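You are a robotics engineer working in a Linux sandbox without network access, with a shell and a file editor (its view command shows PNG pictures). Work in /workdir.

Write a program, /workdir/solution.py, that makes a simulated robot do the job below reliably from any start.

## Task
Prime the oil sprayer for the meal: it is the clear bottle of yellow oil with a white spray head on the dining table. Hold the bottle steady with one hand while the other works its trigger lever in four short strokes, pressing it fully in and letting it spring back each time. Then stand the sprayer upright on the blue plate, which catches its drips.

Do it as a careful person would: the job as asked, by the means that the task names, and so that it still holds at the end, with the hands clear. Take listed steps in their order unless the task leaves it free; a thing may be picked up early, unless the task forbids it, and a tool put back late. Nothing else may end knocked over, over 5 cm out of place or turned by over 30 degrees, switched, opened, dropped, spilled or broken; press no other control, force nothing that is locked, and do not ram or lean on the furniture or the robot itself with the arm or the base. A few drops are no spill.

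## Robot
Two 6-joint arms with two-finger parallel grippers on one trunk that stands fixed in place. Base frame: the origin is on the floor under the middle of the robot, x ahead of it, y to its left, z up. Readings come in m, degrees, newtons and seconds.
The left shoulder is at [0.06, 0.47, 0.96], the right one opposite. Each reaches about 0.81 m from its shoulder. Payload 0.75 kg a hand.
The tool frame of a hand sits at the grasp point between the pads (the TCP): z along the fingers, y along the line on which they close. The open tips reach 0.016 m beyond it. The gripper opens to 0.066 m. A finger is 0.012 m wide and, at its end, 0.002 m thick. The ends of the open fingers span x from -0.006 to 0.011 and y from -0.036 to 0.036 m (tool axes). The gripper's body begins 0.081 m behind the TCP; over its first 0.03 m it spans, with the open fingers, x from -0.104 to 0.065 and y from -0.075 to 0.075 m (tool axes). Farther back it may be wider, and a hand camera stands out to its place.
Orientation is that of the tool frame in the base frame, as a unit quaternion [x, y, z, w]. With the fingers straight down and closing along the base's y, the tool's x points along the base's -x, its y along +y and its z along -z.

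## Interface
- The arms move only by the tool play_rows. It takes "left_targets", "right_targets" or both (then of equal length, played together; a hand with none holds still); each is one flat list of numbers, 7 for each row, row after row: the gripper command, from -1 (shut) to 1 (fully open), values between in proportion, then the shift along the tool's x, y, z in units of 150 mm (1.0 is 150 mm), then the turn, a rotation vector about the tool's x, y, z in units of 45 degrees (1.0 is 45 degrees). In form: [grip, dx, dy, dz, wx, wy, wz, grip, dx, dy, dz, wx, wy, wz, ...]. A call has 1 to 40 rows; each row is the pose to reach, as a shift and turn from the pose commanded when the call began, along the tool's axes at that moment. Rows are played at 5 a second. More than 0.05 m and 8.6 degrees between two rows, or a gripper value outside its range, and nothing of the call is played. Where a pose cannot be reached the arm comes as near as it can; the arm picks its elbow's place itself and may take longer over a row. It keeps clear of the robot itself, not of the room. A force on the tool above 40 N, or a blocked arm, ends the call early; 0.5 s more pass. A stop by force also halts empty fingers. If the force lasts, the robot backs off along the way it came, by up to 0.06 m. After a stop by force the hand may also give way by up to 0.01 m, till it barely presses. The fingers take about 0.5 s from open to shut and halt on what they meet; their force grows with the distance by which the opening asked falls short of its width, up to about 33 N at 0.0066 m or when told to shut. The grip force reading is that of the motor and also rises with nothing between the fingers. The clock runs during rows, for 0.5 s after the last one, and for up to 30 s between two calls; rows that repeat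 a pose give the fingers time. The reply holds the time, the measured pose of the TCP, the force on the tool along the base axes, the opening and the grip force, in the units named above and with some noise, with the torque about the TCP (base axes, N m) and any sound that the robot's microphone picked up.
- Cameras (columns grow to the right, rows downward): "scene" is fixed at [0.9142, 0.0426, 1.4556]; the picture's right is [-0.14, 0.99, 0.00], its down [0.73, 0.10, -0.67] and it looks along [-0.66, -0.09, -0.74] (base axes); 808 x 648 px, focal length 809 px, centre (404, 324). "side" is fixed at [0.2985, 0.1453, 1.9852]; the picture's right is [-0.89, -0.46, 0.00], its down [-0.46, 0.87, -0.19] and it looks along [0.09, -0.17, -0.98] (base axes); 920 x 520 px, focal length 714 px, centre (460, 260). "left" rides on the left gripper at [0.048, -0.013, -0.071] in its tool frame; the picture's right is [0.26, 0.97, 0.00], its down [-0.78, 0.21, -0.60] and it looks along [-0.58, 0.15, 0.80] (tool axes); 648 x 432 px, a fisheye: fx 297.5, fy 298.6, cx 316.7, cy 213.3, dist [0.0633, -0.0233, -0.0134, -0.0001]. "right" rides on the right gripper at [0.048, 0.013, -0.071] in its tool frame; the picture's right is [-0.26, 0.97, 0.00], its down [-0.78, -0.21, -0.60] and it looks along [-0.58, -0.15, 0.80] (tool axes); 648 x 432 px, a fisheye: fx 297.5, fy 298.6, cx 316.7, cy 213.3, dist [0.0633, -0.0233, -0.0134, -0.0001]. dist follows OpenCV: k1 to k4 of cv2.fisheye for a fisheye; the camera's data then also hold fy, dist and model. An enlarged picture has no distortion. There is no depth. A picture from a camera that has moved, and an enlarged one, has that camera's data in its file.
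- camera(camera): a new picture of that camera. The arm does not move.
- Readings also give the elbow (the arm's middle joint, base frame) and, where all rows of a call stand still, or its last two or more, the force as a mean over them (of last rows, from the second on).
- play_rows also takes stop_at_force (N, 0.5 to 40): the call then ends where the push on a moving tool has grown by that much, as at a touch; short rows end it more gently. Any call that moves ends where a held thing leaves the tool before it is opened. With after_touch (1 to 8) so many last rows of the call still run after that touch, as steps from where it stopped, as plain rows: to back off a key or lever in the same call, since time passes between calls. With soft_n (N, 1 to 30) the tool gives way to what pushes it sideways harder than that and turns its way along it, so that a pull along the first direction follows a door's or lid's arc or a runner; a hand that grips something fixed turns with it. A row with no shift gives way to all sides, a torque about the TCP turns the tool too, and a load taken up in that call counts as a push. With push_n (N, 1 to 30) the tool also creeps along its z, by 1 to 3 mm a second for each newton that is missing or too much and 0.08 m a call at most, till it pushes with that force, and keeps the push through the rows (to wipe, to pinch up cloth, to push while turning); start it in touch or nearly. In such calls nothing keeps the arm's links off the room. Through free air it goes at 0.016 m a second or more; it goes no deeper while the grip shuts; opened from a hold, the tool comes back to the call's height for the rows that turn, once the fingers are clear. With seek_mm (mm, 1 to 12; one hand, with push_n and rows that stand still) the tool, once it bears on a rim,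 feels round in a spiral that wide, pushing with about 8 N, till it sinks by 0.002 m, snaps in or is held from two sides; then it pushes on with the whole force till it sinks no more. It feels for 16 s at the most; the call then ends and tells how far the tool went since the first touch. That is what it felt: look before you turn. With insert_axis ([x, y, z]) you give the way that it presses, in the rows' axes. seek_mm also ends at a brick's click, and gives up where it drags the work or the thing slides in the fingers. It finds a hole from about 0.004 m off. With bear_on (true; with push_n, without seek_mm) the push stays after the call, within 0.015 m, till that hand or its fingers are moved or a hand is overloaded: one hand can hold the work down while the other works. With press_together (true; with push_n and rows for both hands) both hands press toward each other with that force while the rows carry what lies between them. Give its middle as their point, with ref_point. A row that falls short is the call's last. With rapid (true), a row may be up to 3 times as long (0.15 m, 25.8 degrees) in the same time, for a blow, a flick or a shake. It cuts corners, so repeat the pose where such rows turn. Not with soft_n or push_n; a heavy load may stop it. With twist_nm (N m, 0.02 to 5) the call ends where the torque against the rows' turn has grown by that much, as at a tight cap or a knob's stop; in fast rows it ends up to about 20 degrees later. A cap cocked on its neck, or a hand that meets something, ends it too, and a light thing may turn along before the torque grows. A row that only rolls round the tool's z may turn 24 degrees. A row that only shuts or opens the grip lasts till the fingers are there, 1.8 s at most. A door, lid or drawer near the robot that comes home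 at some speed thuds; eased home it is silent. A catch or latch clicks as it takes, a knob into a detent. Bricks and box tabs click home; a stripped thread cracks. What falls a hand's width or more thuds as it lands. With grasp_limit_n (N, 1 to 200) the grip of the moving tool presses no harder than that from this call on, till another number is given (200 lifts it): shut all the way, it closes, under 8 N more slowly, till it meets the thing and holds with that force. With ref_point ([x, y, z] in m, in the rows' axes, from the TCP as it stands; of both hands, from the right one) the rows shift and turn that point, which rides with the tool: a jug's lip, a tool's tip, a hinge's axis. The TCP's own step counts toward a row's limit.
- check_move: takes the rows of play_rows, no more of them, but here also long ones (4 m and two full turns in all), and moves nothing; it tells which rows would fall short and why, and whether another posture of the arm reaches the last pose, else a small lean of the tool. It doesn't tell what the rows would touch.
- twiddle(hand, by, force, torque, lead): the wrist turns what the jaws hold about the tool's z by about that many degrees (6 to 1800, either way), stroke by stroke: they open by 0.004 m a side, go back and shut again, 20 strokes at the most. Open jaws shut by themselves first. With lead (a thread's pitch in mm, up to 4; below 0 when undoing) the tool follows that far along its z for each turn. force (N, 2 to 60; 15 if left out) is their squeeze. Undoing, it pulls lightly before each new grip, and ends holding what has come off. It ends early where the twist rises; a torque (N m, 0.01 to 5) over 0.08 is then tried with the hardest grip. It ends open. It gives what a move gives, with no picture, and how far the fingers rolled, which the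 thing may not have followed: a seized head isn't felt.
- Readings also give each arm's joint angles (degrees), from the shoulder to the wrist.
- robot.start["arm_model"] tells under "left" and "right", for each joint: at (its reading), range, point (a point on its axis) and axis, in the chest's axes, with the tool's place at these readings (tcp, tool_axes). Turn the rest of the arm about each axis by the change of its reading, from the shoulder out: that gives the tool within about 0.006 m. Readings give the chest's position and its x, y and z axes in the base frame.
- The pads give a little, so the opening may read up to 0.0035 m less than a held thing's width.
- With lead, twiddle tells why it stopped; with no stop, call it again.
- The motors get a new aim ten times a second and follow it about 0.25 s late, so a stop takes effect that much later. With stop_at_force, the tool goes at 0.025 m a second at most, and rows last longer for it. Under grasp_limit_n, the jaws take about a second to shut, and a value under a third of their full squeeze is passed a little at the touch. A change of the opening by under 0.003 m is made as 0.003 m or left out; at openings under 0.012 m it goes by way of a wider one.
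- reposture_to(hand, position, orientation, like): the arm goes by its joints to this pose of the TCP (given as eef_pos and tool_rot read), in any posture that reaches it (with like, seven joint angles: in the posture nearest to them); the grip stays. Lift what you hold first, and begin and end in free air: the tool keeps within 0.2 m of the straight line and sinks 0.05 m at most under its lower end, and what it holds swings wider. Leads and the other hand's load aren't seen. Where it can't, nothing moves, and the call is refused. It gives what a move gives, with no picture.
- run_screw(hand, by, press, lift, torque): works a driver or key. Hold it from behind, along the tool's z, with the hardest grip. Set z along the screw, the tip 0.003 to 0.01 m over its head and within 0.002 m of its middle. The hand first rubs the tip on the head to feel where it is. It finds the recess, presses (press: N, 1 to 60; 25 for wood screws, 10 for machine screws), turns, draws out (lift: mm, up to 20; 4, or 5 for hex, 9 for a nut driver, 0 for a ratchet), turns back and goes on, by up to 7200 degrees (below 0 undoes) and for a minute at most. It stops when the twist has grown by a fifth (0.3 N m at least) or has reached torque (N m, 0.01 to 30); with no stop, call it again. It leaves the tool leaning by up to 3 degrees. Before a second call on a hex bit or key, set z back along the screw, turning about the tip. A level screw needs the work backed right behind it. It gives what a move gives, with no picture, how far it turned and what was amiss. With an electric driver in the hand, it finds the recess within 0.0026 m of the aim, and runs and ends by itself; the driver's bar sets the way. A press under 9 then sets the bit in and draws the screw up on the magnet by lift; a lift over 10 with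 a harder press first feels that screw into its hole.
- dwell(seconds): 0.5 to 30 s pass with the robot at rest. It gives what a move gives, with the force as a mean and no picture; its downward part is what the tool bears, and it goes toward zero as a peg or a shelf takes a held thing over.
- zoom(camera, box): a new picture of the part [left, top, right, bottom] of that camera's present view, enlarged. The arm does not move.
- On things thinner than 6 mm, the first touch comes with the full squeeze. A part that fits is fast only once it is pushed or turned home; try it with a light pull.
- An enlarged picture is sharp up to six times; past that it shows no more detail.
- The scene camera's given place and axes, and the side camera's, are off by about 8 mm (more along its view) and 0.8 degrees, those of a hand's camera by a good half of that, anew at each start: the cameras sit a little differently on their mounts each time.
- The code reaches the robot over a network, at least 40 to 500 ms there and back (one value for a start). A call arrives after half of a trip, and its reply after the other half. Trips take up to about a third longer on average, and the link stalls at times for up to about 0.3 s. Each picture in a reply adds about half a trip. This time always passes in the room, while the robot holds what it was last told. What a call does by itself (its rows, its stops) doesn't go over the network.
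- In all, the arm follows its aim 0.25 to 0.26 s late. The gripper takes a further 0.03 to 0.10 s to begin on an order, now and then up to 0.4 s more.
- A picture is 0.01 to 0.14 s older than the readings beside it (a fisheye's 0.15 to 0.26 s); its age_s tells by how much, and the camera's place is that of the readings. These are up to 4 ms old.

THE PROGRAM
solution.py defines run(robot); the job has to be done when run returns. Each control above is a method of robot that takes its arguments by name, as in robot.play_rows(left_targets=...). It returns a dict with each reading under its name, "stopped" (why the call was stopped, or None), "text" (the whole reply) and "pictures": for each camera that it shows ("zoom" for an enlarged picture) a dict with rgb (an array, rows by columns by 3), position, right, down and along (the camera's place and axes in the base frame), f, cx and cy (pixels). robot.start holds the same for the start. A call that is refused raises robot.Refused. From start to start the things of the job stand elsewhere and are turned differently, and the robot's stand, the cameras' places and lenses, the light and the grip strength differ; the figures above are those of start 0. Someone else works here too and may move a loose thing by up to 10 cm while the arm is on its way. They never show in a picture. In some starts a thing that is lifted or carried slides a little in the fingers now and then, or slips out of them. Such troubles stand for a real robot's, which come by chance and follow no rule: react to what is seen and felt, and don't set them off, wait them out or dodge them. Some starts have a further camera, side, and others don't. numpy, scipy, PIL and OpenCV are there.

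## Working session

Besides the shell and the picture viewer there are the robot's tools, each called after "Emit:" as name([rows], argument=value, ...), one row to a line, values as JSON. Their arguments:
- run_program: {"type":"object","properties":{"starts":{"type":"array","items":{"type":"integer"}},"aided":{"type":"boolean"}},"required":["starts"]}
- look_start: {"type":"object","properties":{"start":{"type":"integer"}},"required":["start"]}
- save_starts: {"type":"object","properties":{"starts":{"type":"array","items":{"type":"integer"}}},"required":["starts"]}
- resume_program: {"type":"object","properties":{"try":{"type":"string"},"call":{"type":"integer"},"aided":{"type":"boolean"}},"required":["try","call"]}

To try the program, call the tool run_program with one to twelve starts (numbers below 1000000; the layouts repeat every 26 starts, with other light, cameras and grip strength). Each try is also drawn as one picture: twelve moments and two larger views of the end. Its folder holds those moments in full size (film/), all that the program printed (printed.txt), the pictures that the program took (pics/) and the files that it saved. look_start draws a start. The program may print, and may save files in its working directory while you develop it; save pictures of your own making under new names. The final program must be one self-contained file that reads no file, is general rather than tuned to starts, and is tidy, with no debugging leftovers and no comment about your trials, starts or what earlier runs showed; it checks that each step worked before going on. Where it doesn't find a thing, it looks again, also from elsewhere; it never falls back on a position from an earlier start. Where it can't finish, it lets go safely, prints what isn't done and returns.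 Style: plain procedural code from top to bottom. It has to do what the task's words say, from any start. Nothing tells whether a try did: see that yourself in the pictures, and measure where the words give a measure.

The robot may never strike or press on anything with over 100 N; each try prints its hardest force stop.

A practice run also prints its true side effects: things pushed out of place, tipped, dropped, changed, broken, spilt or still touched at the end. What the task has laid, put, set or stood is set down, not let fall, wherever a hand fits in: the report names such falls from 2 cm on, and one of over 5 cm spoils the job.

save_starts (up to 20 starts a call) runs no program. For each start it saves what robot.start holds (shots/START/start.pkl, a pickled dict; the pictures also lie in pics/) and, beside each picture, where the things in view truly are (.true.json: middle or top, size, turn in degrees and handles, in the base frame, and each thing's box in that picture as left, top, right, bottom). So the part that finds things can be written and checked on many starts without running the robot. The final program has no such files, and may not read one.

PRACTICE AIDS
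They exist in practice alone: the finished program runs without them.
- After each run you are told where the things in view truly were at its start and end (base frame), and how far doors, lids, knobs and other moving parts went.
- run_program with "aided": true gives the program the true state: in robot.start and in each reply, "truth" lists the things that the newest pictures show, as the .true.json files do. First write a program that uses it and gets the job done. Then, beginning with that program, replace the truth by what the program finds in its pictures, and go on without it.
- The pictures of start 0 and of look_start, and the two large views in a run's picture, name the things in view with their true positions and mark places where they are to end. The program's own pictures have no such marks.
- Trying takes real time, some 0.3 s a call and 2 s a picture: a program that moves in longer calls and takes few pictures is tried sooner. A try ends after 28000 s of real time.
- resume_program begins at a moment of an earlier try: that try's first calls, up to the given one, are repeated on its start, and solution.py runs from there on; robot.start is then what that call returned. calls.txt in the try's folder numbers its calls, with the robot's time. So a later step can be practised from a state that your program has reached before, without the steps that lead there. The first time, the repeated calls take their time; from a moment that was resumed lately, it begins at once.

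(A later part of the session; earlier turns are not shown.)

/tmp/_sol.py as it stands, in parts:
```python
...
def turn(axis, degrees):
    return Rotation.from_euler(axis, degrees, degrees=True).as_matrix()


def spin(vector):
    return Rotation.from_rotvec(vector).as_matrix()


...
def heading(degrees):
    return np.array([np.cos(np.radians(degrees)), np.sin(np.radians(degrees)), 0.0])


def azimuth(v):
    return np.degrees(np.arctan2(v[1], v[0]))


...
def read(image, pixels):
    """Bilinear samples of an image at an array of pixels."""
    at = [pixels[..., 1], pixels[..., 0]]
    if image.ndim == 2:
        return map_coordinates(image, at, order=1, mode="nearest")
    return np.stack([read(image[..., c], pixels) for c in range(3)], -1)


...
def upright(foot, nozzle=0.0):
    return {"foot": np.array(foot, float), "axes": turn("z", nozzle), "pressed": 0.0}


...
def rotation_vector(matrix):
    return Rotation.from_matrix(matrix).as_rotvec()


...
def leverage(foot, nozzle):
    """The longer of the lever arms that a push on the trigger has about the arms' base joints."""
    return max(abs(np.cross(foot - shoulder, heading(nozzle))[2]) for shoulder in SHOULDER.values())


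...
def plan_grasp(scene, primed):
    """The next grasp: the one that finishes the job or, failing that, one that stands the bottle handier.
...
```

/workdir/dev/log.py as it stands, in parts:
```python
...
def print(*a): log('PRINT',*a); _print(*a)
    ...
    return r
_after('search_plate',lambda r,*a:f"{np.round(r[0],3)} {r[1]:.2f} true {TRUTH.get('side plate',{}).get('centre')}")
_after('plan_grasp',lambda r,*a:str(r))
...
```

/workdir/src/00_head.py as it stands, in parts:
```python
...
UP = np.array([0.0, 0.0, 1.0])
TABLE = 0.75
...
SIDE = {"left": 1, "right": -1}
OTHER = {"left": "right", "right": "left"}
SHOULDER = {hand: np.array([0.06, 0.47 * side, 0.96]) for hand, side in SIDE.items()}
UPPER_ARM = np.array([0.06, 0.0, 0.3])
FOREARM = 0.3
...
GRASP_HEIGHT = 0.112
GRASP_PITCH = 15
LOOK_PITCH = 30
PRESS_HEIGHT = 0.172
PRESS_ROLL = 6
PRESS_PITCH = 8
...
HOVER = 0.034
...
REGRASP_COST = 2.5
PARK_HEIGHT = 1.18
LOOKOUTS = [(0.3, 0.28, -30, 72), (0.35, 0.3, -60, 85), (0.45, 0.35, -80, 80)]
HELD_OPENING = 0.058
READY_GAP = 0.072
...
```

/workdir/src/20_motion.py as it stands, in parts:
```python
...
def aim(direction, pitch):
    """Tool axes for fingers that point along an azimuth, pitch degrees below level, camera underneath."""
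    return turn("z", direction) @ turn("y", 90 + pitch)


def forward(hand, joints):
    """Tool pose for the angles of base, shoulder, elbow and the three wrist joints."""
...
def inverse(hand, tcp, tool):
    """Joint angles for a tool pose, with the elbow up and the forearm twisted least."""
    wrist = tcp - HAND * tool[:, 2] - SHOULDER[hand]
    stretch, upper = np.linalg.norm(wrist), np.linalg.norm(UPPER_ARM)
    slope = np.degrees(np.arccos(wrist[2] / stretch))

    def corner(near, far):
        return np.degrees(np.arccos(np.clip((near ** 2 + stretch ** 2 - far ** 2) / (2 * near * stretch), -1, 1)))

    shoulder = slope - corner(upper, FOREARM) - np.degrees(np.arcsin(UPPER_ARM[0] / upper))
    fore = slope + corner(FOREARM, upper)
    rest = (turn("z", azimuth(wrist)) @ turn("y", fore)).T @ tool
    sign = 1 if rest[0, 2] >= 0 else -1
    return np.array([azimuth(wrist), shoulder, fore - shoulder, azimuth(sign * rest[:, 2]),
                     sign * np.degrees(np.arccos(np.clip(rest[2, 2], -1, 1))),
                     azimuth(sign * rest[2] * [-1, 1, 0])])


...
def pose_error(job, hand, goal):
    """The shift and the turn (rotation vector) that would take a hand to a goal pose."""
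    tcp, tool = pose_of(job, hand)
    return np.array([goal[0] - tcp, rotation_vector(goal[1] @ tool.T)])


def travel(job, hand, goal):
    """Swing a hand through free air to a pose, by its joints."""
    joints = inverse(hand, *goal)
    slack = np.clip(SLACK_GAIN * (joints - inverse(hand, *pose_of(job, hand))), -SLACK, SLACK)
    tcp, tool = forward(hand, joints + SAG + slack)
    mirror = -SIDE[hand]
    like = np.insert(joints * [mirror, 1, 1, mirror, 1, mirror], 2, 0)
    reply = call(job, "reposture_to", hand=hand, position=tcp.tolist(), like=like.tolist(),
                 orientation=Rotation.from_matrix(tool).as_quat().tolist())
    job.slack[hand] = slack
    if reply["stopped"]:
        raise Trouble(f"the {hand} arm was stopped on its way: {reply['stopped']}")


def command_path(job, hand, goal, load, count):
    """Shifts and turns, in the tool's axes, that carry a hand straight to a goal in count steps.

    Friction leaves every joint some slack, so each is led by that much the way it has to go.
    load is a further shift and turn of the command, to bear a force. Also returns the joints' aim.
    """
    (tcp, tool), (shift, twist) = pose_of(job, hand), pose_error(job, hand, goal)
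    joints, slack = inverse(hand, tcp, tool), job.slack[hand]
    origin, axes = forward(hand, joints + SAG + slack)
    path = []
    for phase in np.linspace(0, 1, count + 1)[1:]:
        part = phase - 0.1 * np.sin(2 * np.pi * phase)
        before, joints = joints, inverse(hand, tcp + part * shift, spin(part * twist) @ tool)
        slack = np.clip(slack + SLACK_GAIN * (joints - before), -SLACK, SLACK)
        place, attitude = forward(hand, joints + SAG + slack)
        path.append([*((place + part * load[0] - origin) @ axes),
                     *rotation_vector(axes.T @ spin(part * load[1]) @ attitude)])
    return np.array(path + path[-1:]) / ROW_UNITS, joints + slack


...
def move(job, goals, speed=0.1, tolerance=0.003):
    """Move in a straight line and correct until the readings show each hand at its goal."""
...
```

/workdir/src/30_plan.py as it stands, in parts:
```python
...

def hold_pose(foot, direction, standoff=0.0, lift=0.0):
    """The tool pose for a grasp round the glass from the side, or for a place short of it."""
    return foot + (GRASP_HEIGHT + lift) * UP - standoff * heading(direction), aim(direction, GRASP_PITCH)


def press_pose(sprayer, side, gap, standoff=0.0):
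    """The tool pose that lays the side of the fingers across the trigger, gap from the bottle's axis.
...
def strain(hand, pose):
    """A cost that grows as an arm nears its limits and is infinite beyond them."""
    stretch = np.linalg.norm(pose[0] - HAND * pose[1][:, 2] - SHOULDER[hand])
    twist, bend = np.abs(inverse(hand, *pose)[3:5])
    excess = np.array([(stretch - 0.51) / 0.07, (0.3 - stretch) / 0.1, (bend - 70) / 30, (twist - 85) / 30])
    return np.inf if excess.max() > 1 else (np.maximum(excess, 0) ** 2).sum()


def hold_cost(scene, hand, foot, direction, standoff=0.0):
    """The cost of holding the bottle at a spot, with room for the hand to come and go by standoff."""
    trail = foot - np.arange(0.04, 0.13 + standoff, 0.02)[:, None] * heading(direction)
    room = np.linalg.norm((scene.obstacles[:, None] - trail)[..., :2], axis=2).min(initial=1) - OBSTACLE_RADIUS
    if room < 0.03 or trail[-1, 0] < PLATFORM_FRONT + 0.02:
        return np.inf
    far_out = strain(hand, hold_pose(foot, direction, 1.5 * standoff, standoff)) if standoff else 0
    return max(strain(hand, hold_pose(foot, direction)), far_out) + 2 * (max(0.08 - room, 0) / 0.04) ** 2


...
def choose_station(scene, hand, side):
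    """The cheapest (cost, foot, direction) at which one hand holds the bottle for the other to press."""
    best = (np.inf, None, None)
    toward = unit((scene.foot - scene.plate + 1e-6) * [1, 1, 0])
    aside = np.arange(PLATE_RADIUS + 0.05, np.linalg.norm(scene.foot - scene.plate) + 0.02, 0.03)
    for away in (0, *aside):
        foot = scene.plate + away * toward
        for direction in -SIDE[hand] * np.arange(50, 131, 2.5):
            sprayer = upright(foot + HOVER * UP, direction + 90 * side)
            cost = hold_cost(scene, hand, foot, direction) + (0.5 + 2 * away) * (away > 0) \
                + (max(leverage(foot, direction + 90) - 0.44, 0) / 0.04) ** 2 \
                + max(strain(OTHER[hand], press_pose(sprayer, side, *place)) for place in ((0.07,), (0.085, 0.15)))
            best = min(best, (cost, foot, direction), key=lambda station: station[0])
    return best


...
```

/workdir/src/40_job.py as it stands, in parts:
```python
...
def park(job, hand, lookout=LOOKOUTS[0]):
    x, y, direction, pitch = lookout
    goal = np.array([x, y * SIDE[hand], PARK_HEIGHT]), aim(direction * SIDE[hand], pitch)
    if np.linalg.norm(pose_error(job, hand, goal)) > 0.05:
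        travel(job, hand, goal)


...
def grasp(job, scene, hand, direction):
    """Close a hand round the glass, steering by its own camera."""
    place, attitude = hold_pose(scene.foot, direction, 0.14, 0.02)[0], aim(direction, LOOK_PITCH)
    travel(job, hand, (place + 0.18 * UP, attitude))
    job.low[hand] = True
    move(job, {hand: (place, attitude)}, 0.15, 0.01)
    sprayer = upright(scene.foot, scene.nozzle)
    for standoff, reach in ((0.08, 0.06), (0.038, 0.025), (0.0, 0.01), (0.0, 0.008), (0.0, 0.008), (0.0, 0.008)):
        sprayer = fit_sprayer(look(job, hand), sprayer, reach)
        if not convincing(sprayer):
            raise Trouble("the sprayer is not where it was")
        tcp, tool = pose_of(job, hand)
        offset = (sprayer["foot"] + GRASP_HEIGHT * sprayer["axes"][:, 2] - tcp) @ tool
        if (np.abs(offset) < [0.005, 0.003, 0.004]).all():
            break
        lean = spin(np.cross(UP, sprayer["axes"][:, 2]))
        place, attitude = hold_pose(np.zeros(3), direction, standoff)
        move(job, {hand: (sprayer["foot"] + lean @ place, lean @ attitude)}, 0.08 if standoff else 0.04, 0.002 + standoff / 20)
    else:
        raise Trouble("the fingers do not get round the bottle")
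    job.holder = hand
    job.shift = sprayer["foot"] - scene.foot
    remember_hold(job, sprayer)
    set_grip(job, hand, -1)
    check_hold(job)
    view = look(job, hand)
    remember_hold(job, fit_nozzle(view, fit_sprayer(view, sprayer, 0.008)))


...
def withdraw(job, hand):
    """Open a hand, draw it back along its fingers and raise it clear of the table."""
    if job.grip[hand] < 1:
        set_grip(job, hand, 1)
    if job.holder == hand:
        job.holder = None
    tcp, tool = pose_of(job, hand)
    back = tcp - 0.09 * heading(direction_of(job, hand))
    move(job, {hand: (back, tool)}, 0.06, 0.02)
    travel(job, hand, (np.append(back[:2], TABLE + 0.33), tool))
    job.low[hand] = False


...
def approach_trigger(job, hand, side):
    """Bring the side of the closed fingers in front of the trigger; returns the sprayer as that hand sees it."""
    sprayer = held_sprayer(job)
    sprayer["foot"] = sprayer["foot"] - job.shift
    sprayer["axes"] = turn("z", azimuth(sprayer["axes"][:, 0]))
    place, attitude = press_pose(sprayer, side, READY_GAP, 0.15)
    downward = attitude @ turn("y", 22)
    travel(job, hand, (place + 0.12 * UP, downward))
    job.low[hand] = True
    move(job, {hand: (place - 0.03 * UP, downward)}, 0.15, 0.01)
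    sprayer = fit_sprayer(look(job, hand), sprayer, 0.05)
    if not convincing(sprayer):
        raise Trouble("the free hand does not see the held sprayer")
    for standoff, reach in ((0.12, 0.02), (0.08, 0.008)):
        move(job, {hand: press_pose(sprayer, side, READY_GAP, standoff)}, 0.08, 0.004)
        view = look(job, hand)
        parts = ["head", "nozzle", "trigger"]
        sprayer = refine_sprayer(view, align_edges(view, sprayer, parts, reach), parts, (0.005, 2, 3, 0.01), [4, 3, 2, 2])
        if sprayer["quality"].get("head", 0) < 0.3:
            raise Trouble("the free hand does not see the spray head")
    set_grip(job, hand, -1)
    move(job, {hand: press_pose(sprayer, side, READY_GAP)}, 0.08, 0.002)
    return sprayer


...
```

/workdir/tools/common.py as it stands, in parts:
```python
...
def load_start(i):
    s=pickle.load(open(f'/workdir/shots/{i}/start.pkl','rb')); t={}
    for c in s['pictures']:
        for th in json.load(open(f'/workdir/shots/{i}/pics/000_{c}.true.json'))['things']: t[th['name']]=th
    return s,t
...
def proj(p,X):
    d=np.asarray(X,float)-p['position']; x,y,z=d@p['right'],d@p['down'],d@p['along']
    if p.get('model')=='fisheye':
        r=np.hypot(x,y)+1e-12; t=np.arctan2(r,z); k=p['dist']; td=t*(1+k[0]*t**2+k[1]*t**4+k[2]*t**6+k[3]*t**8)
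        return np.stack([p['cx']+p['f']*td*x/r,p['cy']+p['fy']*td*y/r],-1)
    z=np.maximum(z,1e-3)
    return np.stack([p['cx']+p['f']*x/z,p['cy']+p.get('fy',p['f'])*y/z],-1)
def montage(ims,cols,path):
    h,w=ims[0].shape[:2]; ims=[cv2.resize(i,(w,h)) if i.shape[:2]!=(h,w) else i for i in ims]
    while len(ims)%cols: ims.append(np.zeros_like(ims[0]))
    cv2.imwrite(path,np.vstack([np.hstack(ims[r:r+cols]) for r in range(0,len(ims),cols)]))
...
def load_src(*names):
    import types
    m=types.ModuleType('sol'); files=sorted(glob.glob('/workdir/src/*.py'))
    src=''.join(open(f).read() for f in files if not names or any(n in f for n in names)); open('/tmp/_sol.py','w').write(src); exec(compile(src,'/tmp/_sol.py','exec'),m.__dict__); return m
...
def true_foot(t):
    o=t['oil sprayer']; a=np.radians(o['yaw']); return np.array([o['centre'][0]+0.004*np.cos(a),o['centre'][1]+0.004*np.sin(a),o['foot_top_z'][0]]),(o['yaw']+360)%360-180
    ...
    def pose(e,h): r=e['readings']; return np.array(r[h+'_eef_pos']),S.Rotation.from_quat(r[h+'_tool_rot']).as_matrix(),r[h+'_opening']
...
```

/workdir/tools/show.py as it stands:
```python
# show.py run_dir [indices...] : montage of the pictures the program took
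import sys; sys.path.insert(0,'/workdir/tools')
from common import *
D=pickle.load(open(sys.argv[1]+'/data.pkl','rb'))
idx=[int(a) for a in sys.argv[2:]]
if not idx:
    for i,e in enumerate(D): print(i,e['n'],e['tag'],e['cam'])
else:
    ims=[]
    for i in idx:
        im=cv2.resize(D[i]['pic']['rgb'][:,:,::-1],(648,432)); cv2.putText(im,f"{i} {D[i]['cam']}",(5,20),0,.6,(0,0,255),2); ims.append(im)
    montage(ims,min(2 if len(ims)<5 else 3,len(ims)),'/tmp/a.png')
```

View /workdir/runs/015_start4/film.png

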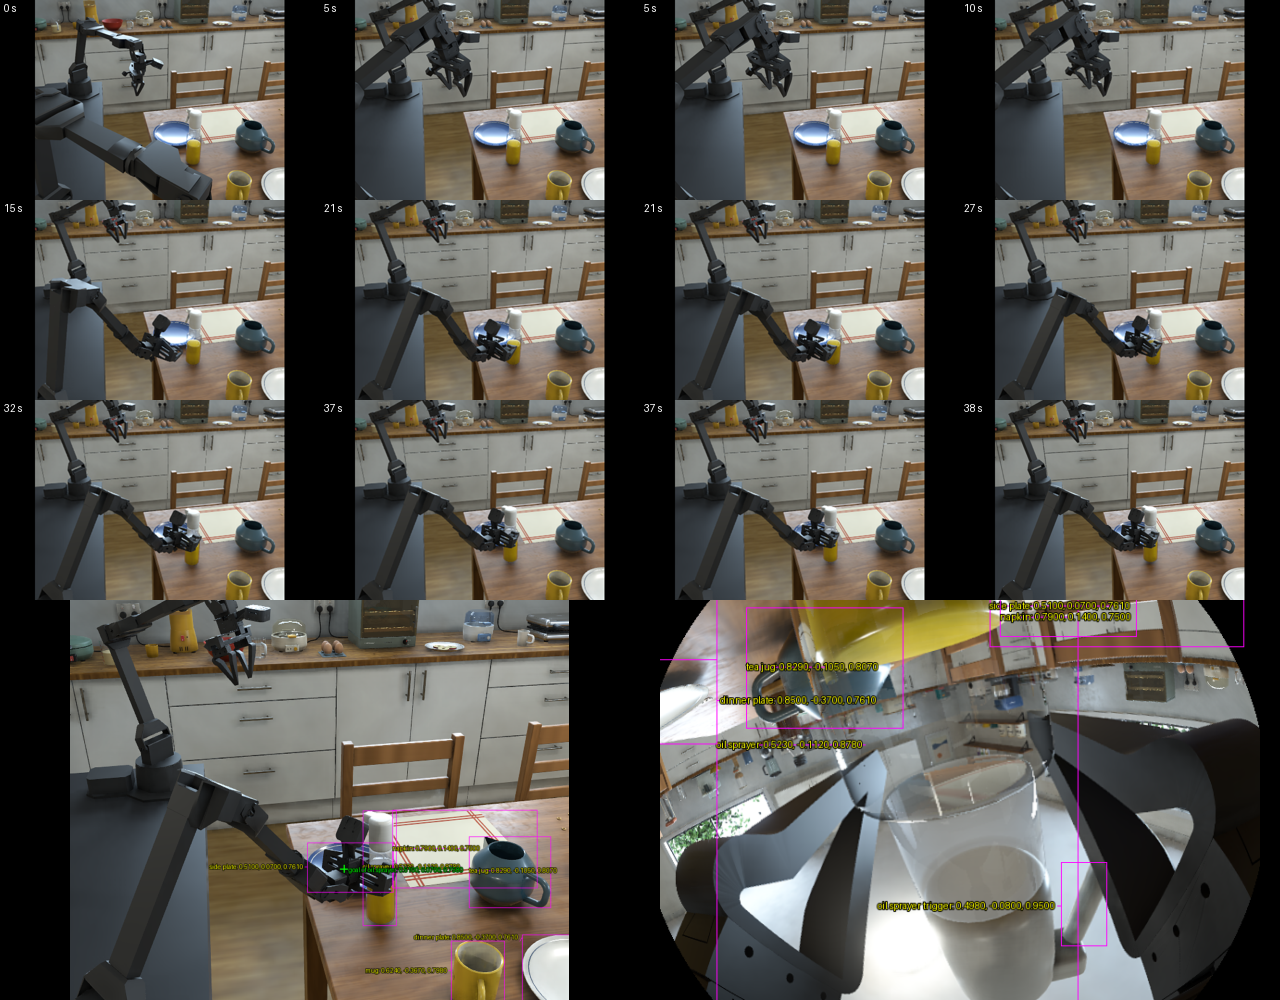

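```bash
cd /workdir
python3 - <<'EOF'
import sys; sys.path.insert(0,'tools')
from common import *
np.set_printoptions(suppress=True,precision=3,linewidth=200)
ims=[]
for i in range(26):
    s,t=load_start(i); f,nz=true_foot(t)
    g=lambda n:np.round(t[n]['centre'][:2],2) if n in t else None
    print(i,f[:2],round(nz),'plate',g('side plate'),t['side plate'].get('yaw'),'gap',round(np.linalg.norm(f[:2]-t['side plate']['centre'][:2]),2),'mug',g('mug'),'jug',g('tea jug'),'napkin',g('napkin'), 'dinner',g('dinner plate'))
    # top-down warp
    p=s['pictures']['scene']; xs=np.linspace(0.85,0.15,210); ys=np.linspace(0.5,-0.5,300)
    X=np.stack(np.meshgrid(xs,ys,indexing='ij')+(np.full((210,300),0.75),),-1)
    uv=proj({k:(np.array(v) if isinstance(v,list) else v) for k,v in p.items()},X).astype(np.float32)
    im=cv2.remap(p['rgb'][:,:,::-1].copy(),uv[...,0],uv[...,1],cv2.INTER_LINEAR); cv2.putText(im,str(i),(3,18),0,.6,(0,0,255),2); cv2.line(im,(150,0),(150,210),(0,255,0),1); ims.append(im)
montage(ims,6,'/tmp/a.png')
EOF
```

```text
0 [ 0.49  -0.125] 145 plate [0.51 0.07] 90.0 gap 0.2 mug None jug None napkin None dinner None
1 [ 0.339 -0.22 ] -5 plate [0.54 0.02] 130.0 gap 0.31 mug [ 0.32 -0.42] jug None napkin None dinner None
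2 [ 0.591 -0.204] -109 plate [0.51 0.04] -89.0 gap 0.26 mug [ 0.62 -0.37] jug None napkin None dinner None
3 [ 0.635 -0.186] 89 plate [0.49 0.07] -5.0 gap 0.3 mug [ 0.62 -0.32] jug None napkin None dinner None
4 [ 0.538 -0.126] 118 plate [0.51 0.07] 90.0 gap 0.2 mug None jug None napkin None dinner None
5 [ 0.623 -0.17 ] -28 plate [0.51 0.12] 90.0 gap 0.31 mug [ 0.62 -0.32] jug None napkin None dinner None
6 [ 0.563 -0.043] 171 plate [0.51 0.12] 90.0 gap 0.17 mug [ 0.62 -0.32] jug None napkin None dinner None
7 [ 0.556 -0.128] -42 plate [0.51 0.07] 90.0 gap 0.2 mug None jug None napkin None dinner None
8 [ 0.607 -0.132] 133 plate [0.51 0.12] 90.0 gap 0.27 mug [ 0.62 -0.32] jug None napkin None dinner None
9 [ 0.46  -0.056] -68 plate [0.47 0.12] 3.0 gap 0.17 mug None jug None napkin None dinner None
10 [ 0.542 -0.193] 38 plate [ 0.48 -0.02] -91.0 gap 0.19 mug [ 0.62 -0.37] jug None napkin None dinner None
11 [ 0.532 -0.177] 11 plate [0.48 0.05] -90.0 gap 0.24 mug [ 0.62 -0.37] jug None napkin None dinner None
12 [ 0.591 -0.17 ] 45 plate [0.51 0.07] 90.0 gap 0.25 mug [ 0.62 -0.37] jug None napkin None dinner None
13 [ 0.516 -0.027] -118 plate [0.49 0.24] -7.0 gap 0.26 mug [ 0.62 -0.17] jug None napkin None dinner None
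14 [ 0.605 -0.185] -62 plate [0.48 0.02] 88.0 gap 0.24 mug [ 0.62 -0.37] jug None napkin None dinner None
15 [ 0.54  -0.185] -35 plate [0.56 0.07] 90.0 gap 0.26 mug [ 0.67 -0.37] jug None napkin None dinner None
16 [ 0.345 -0.15 ] 157 plate [ 0.52 -0.06] 132.0 gap 0.2 mug [ 0.32 -0.42] jug [ 0.65 -0.38] napkin None dinner [ 0.48 -0.58]
17 [ 0.525 -0.164] -79 plate [0.52 0.06] 0.0 gap 0.23 mug None jug None napkin None dinner None
18 [ 0.468 -0.115] 86 plate [0.48 0.16] -179.0 gap 0.28 mug None jug None napkin None dinner None
19 [ 0.338 -0.166] 63 plate [ 0.55 -0.03] 45.0 gap 0.25 mug [ 0.32 -0.42] jug [ 0.65 -0.38] napkin None dinner [ 0.48 -0.58]
20 [ 0.366 -0.141] -87 plate [ 0.55 -0.03] 45.0 gap 0.22 mug [ 0.32 -0.42] jug None napkin None dinner None
21 [ 0.679 -0.13 ] 172 plate [ 0.51 -0.01] 6.0 gap 0.21 mug None jug None napkin None dinner None
22 [ 0.517 -0.042] 93 plate [0.49 0.25] 93.0 gap 0.29 mug None jug None napkin None dinner None
23 [ 0.317 -0.2  ] 71 plate [0.53 0.01] -47.0 gap 0.29 mug [ 0.32 -0.42] jug [ 0.65 -0.38] napkin None dinner [ 0.48 -0.58]
24 [ 0.519 -0.135] 85 plate [0.51 0.07] 90.0 gap 0.21 mug None jug None napkin None dinner None
25 [ 0.518 -0.052] 148 plate [0.51 0.12] 90.0 gap 0.17 mug None jug None napkin None dinner None
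```

View /tmp/a.png

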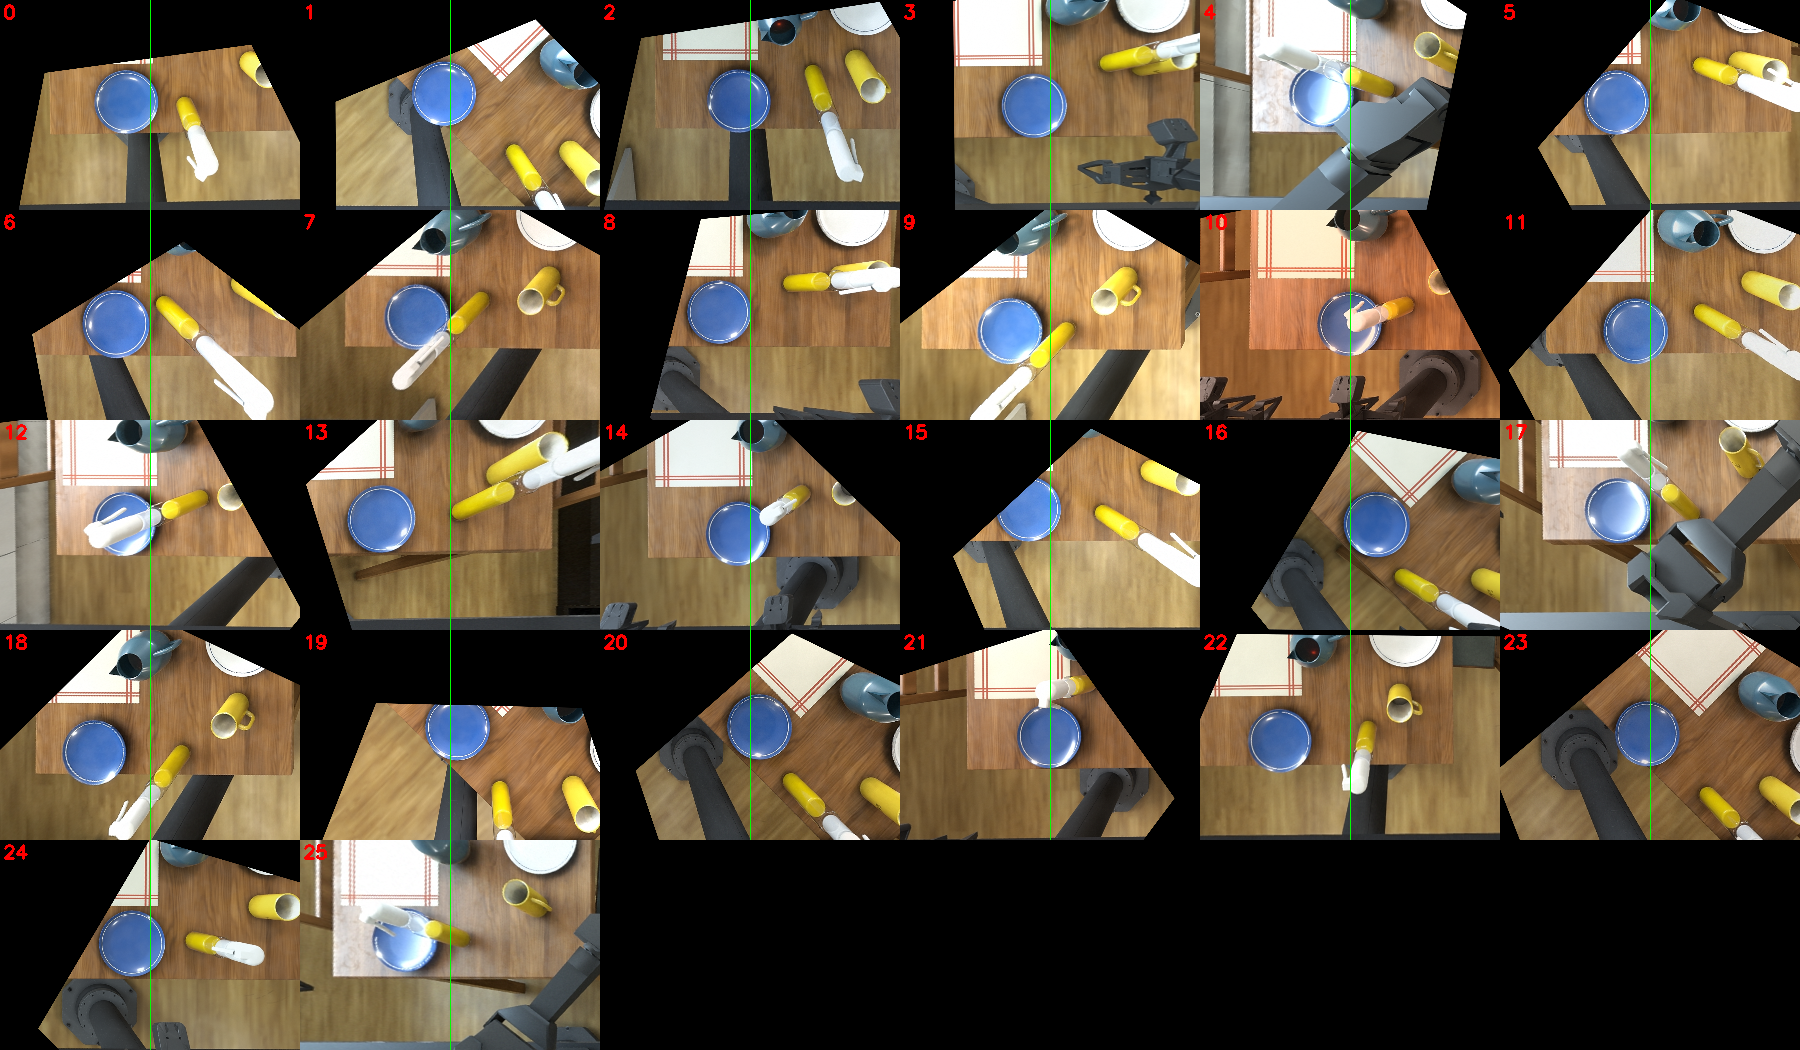

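```bash
cd /workdir; python3 - <<'EOF'
import sys; sys.path.insert(0,'tools')
from common import *
S=load_src()
np.set_printoptions(suppress=True,precision=1)
for x,y,d,p in S.LOOKOUTS: print(S.inverse('right',np.array([x,-y,S.PARK_HEIGHT]),S.aim(-d,p)))
EOF
python3 - <<'EOF'
import re
def sub(f,a,b):
    s=open(f).read(); assert s.count(a)==1,(f,a,s.count(a)); open(f,'w').write(s.replace(a,b))
sub('/workdir/src/20_motion.py','with the elbow up and the forearm twisted least','with the elbow up and the wrist bent upward, as work at the table needs')
sub('/workdir/src/20_motion.py','''    sign = 1 if rest[0, 2] >= 0 else -1
    return np.array([azimuth(wrist), shoulder, fore - shoulder, azimuth(sign * rest[:, 2]),
                     sign * np.degrees(np.arccos(np.clip(rest[2, 2], -1, 1))),
                     azimuth(sign * rest[2] * [-1, 1, 0])])
''','''    return np.array([azimuth(wrist), shoulder, fore - shoulder, azimuth(-rest[:, 2]),
                     -np.degrees(np.arccos(np.clip(rest[2, 2], -1, 1))), azimuth(rest[2] * [1, -1, 0])])


def raised(hand, pose):
    """Joint angles that have the wrist as at a pose, but high above everything on the table."""
    return np.append(inverse(hand, pose[0] + CLEARANCE * UP, pose[1])[:3], inverse(hand, *pose)[3:])
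''')
sub('/workdir/src/20_motion.py','''def travel(job, hand, goal):
    """Swing a hand through free air to a pose, by its joints."""
    joints = inverse(hand, *goal)
''','''def travel(job, hand, joints):
    """Swing an arm through free air to the given joint angles."""
''')
sub('/workdir/src/20_motion.py','''    mirror = -SIDE[hand]
    like = np.insert(joints * [mirror, 1, 1, mirror, 1, mirror], 2, 0)
''','''    like = np.insert(joints * MIRROR[hand], 2, 0)
''')
sub('/workdir/src/20_motion.py','''def command_path(''','''def descend(job, hand, pose):
    """Take a hand from up high to a pose near the table, coming down from straight above."""
    travel(job, hand, raised(hand, pose))
    job.low[hand] = True
    travel(job, hand, inverse(hand, *pose))


def command_path(''')
sub('/workdir/src/00_head.py','UPPER_ARM =','MIRROR = {"left": np.array([-1, 1, 1, -1, 1, -1]), "right": np.ones(6)}\nUPPER_ARM =')
sub('/workdir/src/00_head.py','PARK_HEIGHT = 1.18\n','CLEARANCE = 0.17\n')
sub('/workdir/src/30_plan.py','(twist - 85) / 30','(twist - 115) / 35')
sub('/workdir/src/30_plan.py','''def hold_pose(foot, direction, standoff=0.0, lift=0.0):
    """The tool pose for a grasp round the glass from the side, or for a place short of it."""
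    return foot + (GRASP_HEIGHT + lift) * UP - standoff * heading(direction), aim(direction, GRASP_PITCH)
''','''def hold_pose(foot, direction, standoff=0.0):
    """The tool pose for a grasp round the glass from the side, or for a place short of it."""
    return foot + GRASP_HEIGHT * UP - standoff * heading(direction), aim(direction, GRASP_PITCH)


def backed_off(pose, rise):
    """The pose from which a hand takes its first look, before it goes in to a working pose."""
    direction = azimuth(pose[1][:, 2])
    return pose[0] + rise * UP - LOOK_DISTANCE * heading(direction), aim(direction, LOOK_PITCH)
''')
sub('/workdir/src/00_head.py','LOOK_PITCH = 30\n','LOOK_PITCH = 30\nLOOK_DISTANCE = 0.14\n')
sub('/workdir/src/30_plan.py','strain(hand, hold_pose(foot, direction, 1.5 * standoff, standoff)) if standoff','strain(hand, backed_off(hold_pose(foot, direction), 0.02)) if standoff')
sub('/workdir/src/30_plan.py','''            sprayer = upright(foot + HOVER * UP, direction + 90 * side)
''','''            pressing = press_pose(upright(foot + HOVER * UP, direction + 90 * side), side, READY_GAP)
''')
sub('/workdir/src/30_plan.py','max(strain(OTHER[hand], press_pose(sprayer, side, *place)) for place in ((0.07,), (0.085, 0.15)))','max(strain(OTHER[hand], pose) for pose in (pressing, backed_off(pressing, -0.03)))')
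sub('/workdir/src/40_job.py','''    x, y, direction, pitch = lookout
    goal = np.array([x, y * SIDE[hand], PARK_HEIGHT]), aim(direction * SIDE[hand], pitch)
    if np.linalg.norm(pose_error(job, hand, goal)) > 0.05:
        travel(job, hand, goal)
''','''    joints = lookout * MIRROR[hand]
    if np.linalg.norm(pose_error(job, hand, forward(hand, joints))) > 0.05:
        travel(job, hand, joints)
''')
sub('/workdir/src/40_job.py','''    place, attitude = hold_pose(scene.foot, direction, 0.14, 0.02)[0], aim(direction, LOOK_PITCH)
    travel(job, hand, (place + 0.18 * UP, attitude))
    job.low[hand] = True
    move(job, {hand: (place, attitude)}, 0.15, 0.01)
''','''    descend(job, hand, backed_off(hold_pose(scene.foot, direction), 0.02))
''')
sub('/workdir/src/40_job.py','''    travel(job, hand, (np.append(back[:2], TABLE + 0.33), tool))
''','''    travel(job, hand, raised(hand, (back, tool)))
''')
sub('/workdir/src/40_job.py','''    place, attitude = press_pose(sprayer, side, READY_GAP, 0.15)
    downward = attitude @ turn("y", 22)
    travel(job, hand, (place + 0.12 * UP, downward))
    job.low[hand] = True
    move(job, {hand: (place - 0.03 * UP, downward)}, 0.15, 0.01)
''','''    descend(job, hand, backed_off(press_pose(sprayer, side, READY_GAP), -0.03))
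''')
EOF
cat /tmp/t4.py
```

```text
[ 40.5 -18.   87.2  -3.2  93.    9.8]
[ 28.8  -2.9  70.    2.7 108.6 -30.2]
[ 12.6  13.3  49.1  10.1 113.4 -63.1]
import sys,time; sys.path.insert(0,'/workdir/tools')
from common import *
S=load_src(); D=collected(); rng=np.random.default_rng(0)
for i,d in D.items():
    T=d['stand2',[k[1] for k in d if k[0]=='stand2'][0]]['truth']; f,nz=true_foot(T); pl=np.array([*T['side plate']['centre'][:2],.75])
    ob=np.array([np.array([*T[n]['centre'][:2],.75])+[a,b,0] for n,r in(('mug',.015),('tea jug',.04)) if n in T for a,b in((r,0),(-r,0),(0,r),(0,-r))]).reshape(-1,3)
    sc=S.SimpleNamespace(foot=f,nozzle=nz,plate=pl,obstacles=ob); line=f'{i:2d} {f[:2].round(2)} nz {nz:4.0f} pl {pl[:2]}'; t0=time.time()
    for step in range(4):
        p=S.plan_grasp(sc,False); line+=f" | {p.hand[0]} g{p.grasp}->{p.direction} at {p.foot[:2].round(2)} lev {S.leverage(p.foot,p.direction+90):.2f} side {p.side} c{p.cost:.1f}"
        if p.side: break
        sc.foot=p.foot; sc.nozzle+=p.direction-p.grasp
    print(line,f'{time.time()-t0:.1f}s')
```

```bash
cd /workdir; sed -i 's/^LOOKOUTS = .*/LOOKOUTS = [(40, -18, 87, -3, 93, 10), (29, -3, 70, 3, 108, -30), (13, 13, 49, 10, 113, -63)]/' src/00_head.py
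cat > tools/t_plan.py <<'EOF'
import sys,time; sys.path.insert(0,'/workdir/tools')
from common import *
S=load_src()
def path(hand,a,b):
    tw=S.rotation_vector(b[1]@a[1].T); Q=np.array([S.inverse(hand,a[0]+t*(b[0]-a[0]),S.spin(t*tw)@a[1]) for t in np.linspace(0,1,30)])
    return f"tw{np.abs(Q[:,3]).max():.0f}/b{np.abs(Q[:,4]).min():.0f}/ro{np.abs(Q[:,5]).max():.0f}"+('!!!' if np.abs(np.diff(Q[:,3])).max()>30 else '')
for i in range(26):
    s,T=load_start(i); f,nz=true_foot(T); pl=np.array([*T['side plate']['centre'][:2],.75])
    if 'mug' not in T: T['mug']={'centre':[.62,-.37 if i not in(9,18,22,25) else -.2]}
    ob=np.array([np.array([*T[n]['centre'][:2],.75])+[a,b,0] for n,r in(('mug',.015),('tea jug',.04)) if n in T for a,b in((r,0),(-r,0),(0,r),(0,-r))]).reshape(-1,3)
    sc=S.SimpleNamespace(foot=f,nozzle=nz,plate=pl,obstacles=ob); line=f'{i:2d}'; t0=time.time()
    for step in range(4):
        p=S.plan_grasp(sc,False); g=S.hold_pose(sc.foot,p.grasp); st=S.hold_pose(p.foot+S.HOVER*S.UP,p.direction)
        line+=f" | {p.hand[0]} g{p.grasp}->{p.direction} at {p.foot[:2].round(2)} side {p.side} c{p.cost:.1f} {path(p.hand,S.backed_off(g,.02),S.hold_pose(sc.foot,p.grasp,.08))} {path(p.hand,g,st)}"
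        if p.side:
            pr=S.press_pose(S.upright(p.foot+S.HOVER*S.UP,p.direction+90*p.side),p.side,S.READY_GAP)
            line+=f" lev {S.leverage(p.foot,p.direction+90):.2f} {path(S.OTHER[p.hand],S.backed_off(pr,-.03),pr)}"; break
        sc.foot=p.foot; sc.nozzle+=p.direction-p.grasp
    print(line)
EOF
python3 tools/t_plan.py
```

```text
 0 | r g55->75.0 at [ 0.49 -0.11] side 1 c1.1 tw54/b38/ro28 tw69/b48/ro40 lev 0.46 tw93/b39/ro66
 1 | l g-90->-105.0 at [ 0.44 -0.1 ] side 1 c3.0 tw88/b31/ro67 tw97/b29/ro76 lev 0.46 tw117/b76/ro64
 2 | r g45->15 at [ 0.56 -0.11] side None c4.3 tw61/b37/ro35 tw49/b36/ro33 | l g-50->-85.0 at [0.51 0.04] side -1 c1.6 tw7/b9/ro6 tw82/b9/ro54 lev 0.47 tw80/b34/ro56
 3 | r g0->82.5 at [ 0.57 -0.06] side 1 c1.5 tw81/b40/ro50 tw87/b32/ro63 lev 0.47 tw94/b39/ro68
 4 | r g30->80.0 at [ 0.53 -0.08] side 1 c1.2 tw21/b30/ro13 tw80/b40/ro52 lev 0.46 tw92/b38/ro66
 5 | r g-35->70 at [ 0.59 -0.08] side None c7.8 tw119/b82/ro73 tw101/b30/ro71 | r g-10->87.5 at [ 0.57 -0.02] side 1 c2.7 tw109/b62/ro67 tw93/b28/ro70 lev 0.47 tw86/b35/ro61
 6 | r g75->82.5 at [ 0.57 -0.06] side 1 c2.3 tw96/b48/ro60 tw87/b47/ro63 lev 0.48 tw94/b39/ro67
 7 | r g-30->75 at [ 0.56 -0.13] side None c5.6 tw120/b83/ro67 tw100/b37/ro62 | r g-25->80.0 at [ 0.55 -0.08] side 1 c1.4 tw117/b77/ro64 tw96/b35/ro59 lev 0.47 tw94/b39/ro68
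 8 | r g45->87.5 at [ 0.57 -0.02] side 1 c2.3 tw50/b29/ro33 tw93/b36/ro70 lev 0.47 tw86/b35/ro61
 9 | l g-35->-85 at [ 0.46 -0.06] side None c3.0 tw64/b31/ro43 tw75/b29/ro55 | l g-30->-75.0 at [0.47 0.12] side -1 c0.2 tw76/b36/ro50 tw66/b35/ro39 lev 0.46 tw90/b38/ro64
10 | r g-40->87.5 at [ 0.48 -0.02] side 1 c1.8 tw122/b88/ro61 tw102/b38/ro55 lev 0.47 tw71/b32/ro48
11 | r g-5->60 at [ 0.53 -0.18] side None c3.9 tw95/b54/ro46 tw68/b43/ro35 | r g-15->97.5 at [0.48 0.05] side 1 c1.1 tw107/b63/ro52 tw92/b36/ro69 lev 0.47 tw51/b28/ro34
12 | r g-35->80.0 at [ 0.56 -0.08] side 1 c2.8 tw120/b83/ro68 tw100/b33/ro64 lev 0.47 tw96/b40/ro69
13 | l g-30->-80.0 at [0.51 0.08] side -1 c1.2 tw65/b30/ro45 tw76/b31/ro47 lev 0.47 tw88/b36/ro62
14 | r g30->100.0 at [0.48 0.02] side -1 c4.9 tw9/b27/ro6 tw93/b37/ro66 lev 0.52 tw119/b75/ro81
15 | r g-25->85 at [ 0.54 -0.18] side None c4.5 tw114/b72/ro56 tw91/b43/ro52 | r g-15->80.0 at [ 0.55 -0.08] side 1 c1.4 tw106/b62/ro52 tw82/b38/ro55 lev 0.46 tw95/b39/ro68
16 | l g-100->-50 at [ 0.34 -0.15] side None c4.1 tw98/b48/ro64 tw78/b24/ro58 | r g115->82.5 at [ 0.52 -0.06] side 1 c0.9 tw125/b82/ro43 tw101/b54/ro53 lev 0.47 tw86/b36/ro60
17 | r g60->0 at [ 0.53 -0.11] side None c3.8 tw78/b45/ro39 tw74/b42/ro45 | l g-50->-82.5 at [0.52 0.06] side -1 c0.9 tw11/b12/ro9 tw81/b14/ro54 lev 0.47 tw87/b36/ro62
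18 | r g-5->75.0 at [ 0.47 -0.11] side 1 c1.9 tw106/b63/ro49 tw80/b45/ro40 lev 0.46 tw90/b38/ro63
19 | l g-65->-80 at [ 0.38 -0.14] side None c4.7 tw7/b18/ro5 tw54/b24/ro43 | r g-35->72.5 at [ 0.42 -0.11] side 1 c2.0 tw130/b96/ro51 tw111/b49/ro43 lev 0.45 tw86/b38/ro59
20 | r g105->20 at [ 0.41 -0.12] side None c4.4 tw118/b75/ro43 tw92/b51/ro33 | r g100->70.0 at [ 0.39 -0.12] side 1 c0.9 tw114/b71/ro48 tw89/b54/ro38 lev 0.44 tw86/b38/ro58
21 | r g45->0 at [ 0.68 -0.13] side None c4.1 tw67/b27/ro50 tw79/b21/ro64 | r g35->90.0 at [ 0.51 -0.01] side 1 c1.0 tw31/b19/ro24 tw87/b23/ro61 lev 0.48 tw71/b31/ro49
22 | l g-75->10 at [0.51 0.06] side None c4.2 tw87/b39/ro59 tw92/b29/ro60 | l g-90->-77.5 at [0.5  0.09] side -1 c1.1 tw108/b63/ro59 tw85/b53/ro52 lev 0.46 tw91/b38/ro64
23 | l g-60->-85 at [ 0.39 -0.13] side None c4.4 tw46/b19/ro36 tw65/b21/ro51 | l g-45->-105.0 at [ 0.42 -0.1 ] side 1 c1.7 tw64/b28/ro45 tw93/b26/ro71 lev 0.46 tw116/b75/ro61
24 | r g-5->75.0 at [ 0.52 -0.11] side 1 c1.2 tw101/b57/ro50 tw75/b41/ro44 lev 0.46 tw97/b41/ro70
25 | r g60->85.0 at [ 0.52 -0.03] side 1 c2.0 tw60/b34/ro37 tw83/b40/ro57 lev 0.47 tw82/b35/ro56
```

```bash
cd /workdir; python3 tools/show.py runs/015_start0
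```

```text
0 3 survey scene
1 4 survey right
2 5 survey left
3 8 grasp right
4 10 grasp right
5 13 grasp right
6 15 grasp right
7 18 grasp right
8 20 grasp right
9 27 prime/approach_trigger left
10 30 prime/approach_trigger left
11 32 prime/approach_trigger left
12 36 prime right
13 38 prime right
14 40 prime right
15 42 prime right
16 44 prime right
17 46 prime right
18 48 prime right
19 50 prime right
20 52 prime right
21 54 prime right
22 56 prime right
```

```bash
cd /workdir; python3 tools/show.py runs/015_start0 11 12 15 17 18 19
```

```text
(no output)
```

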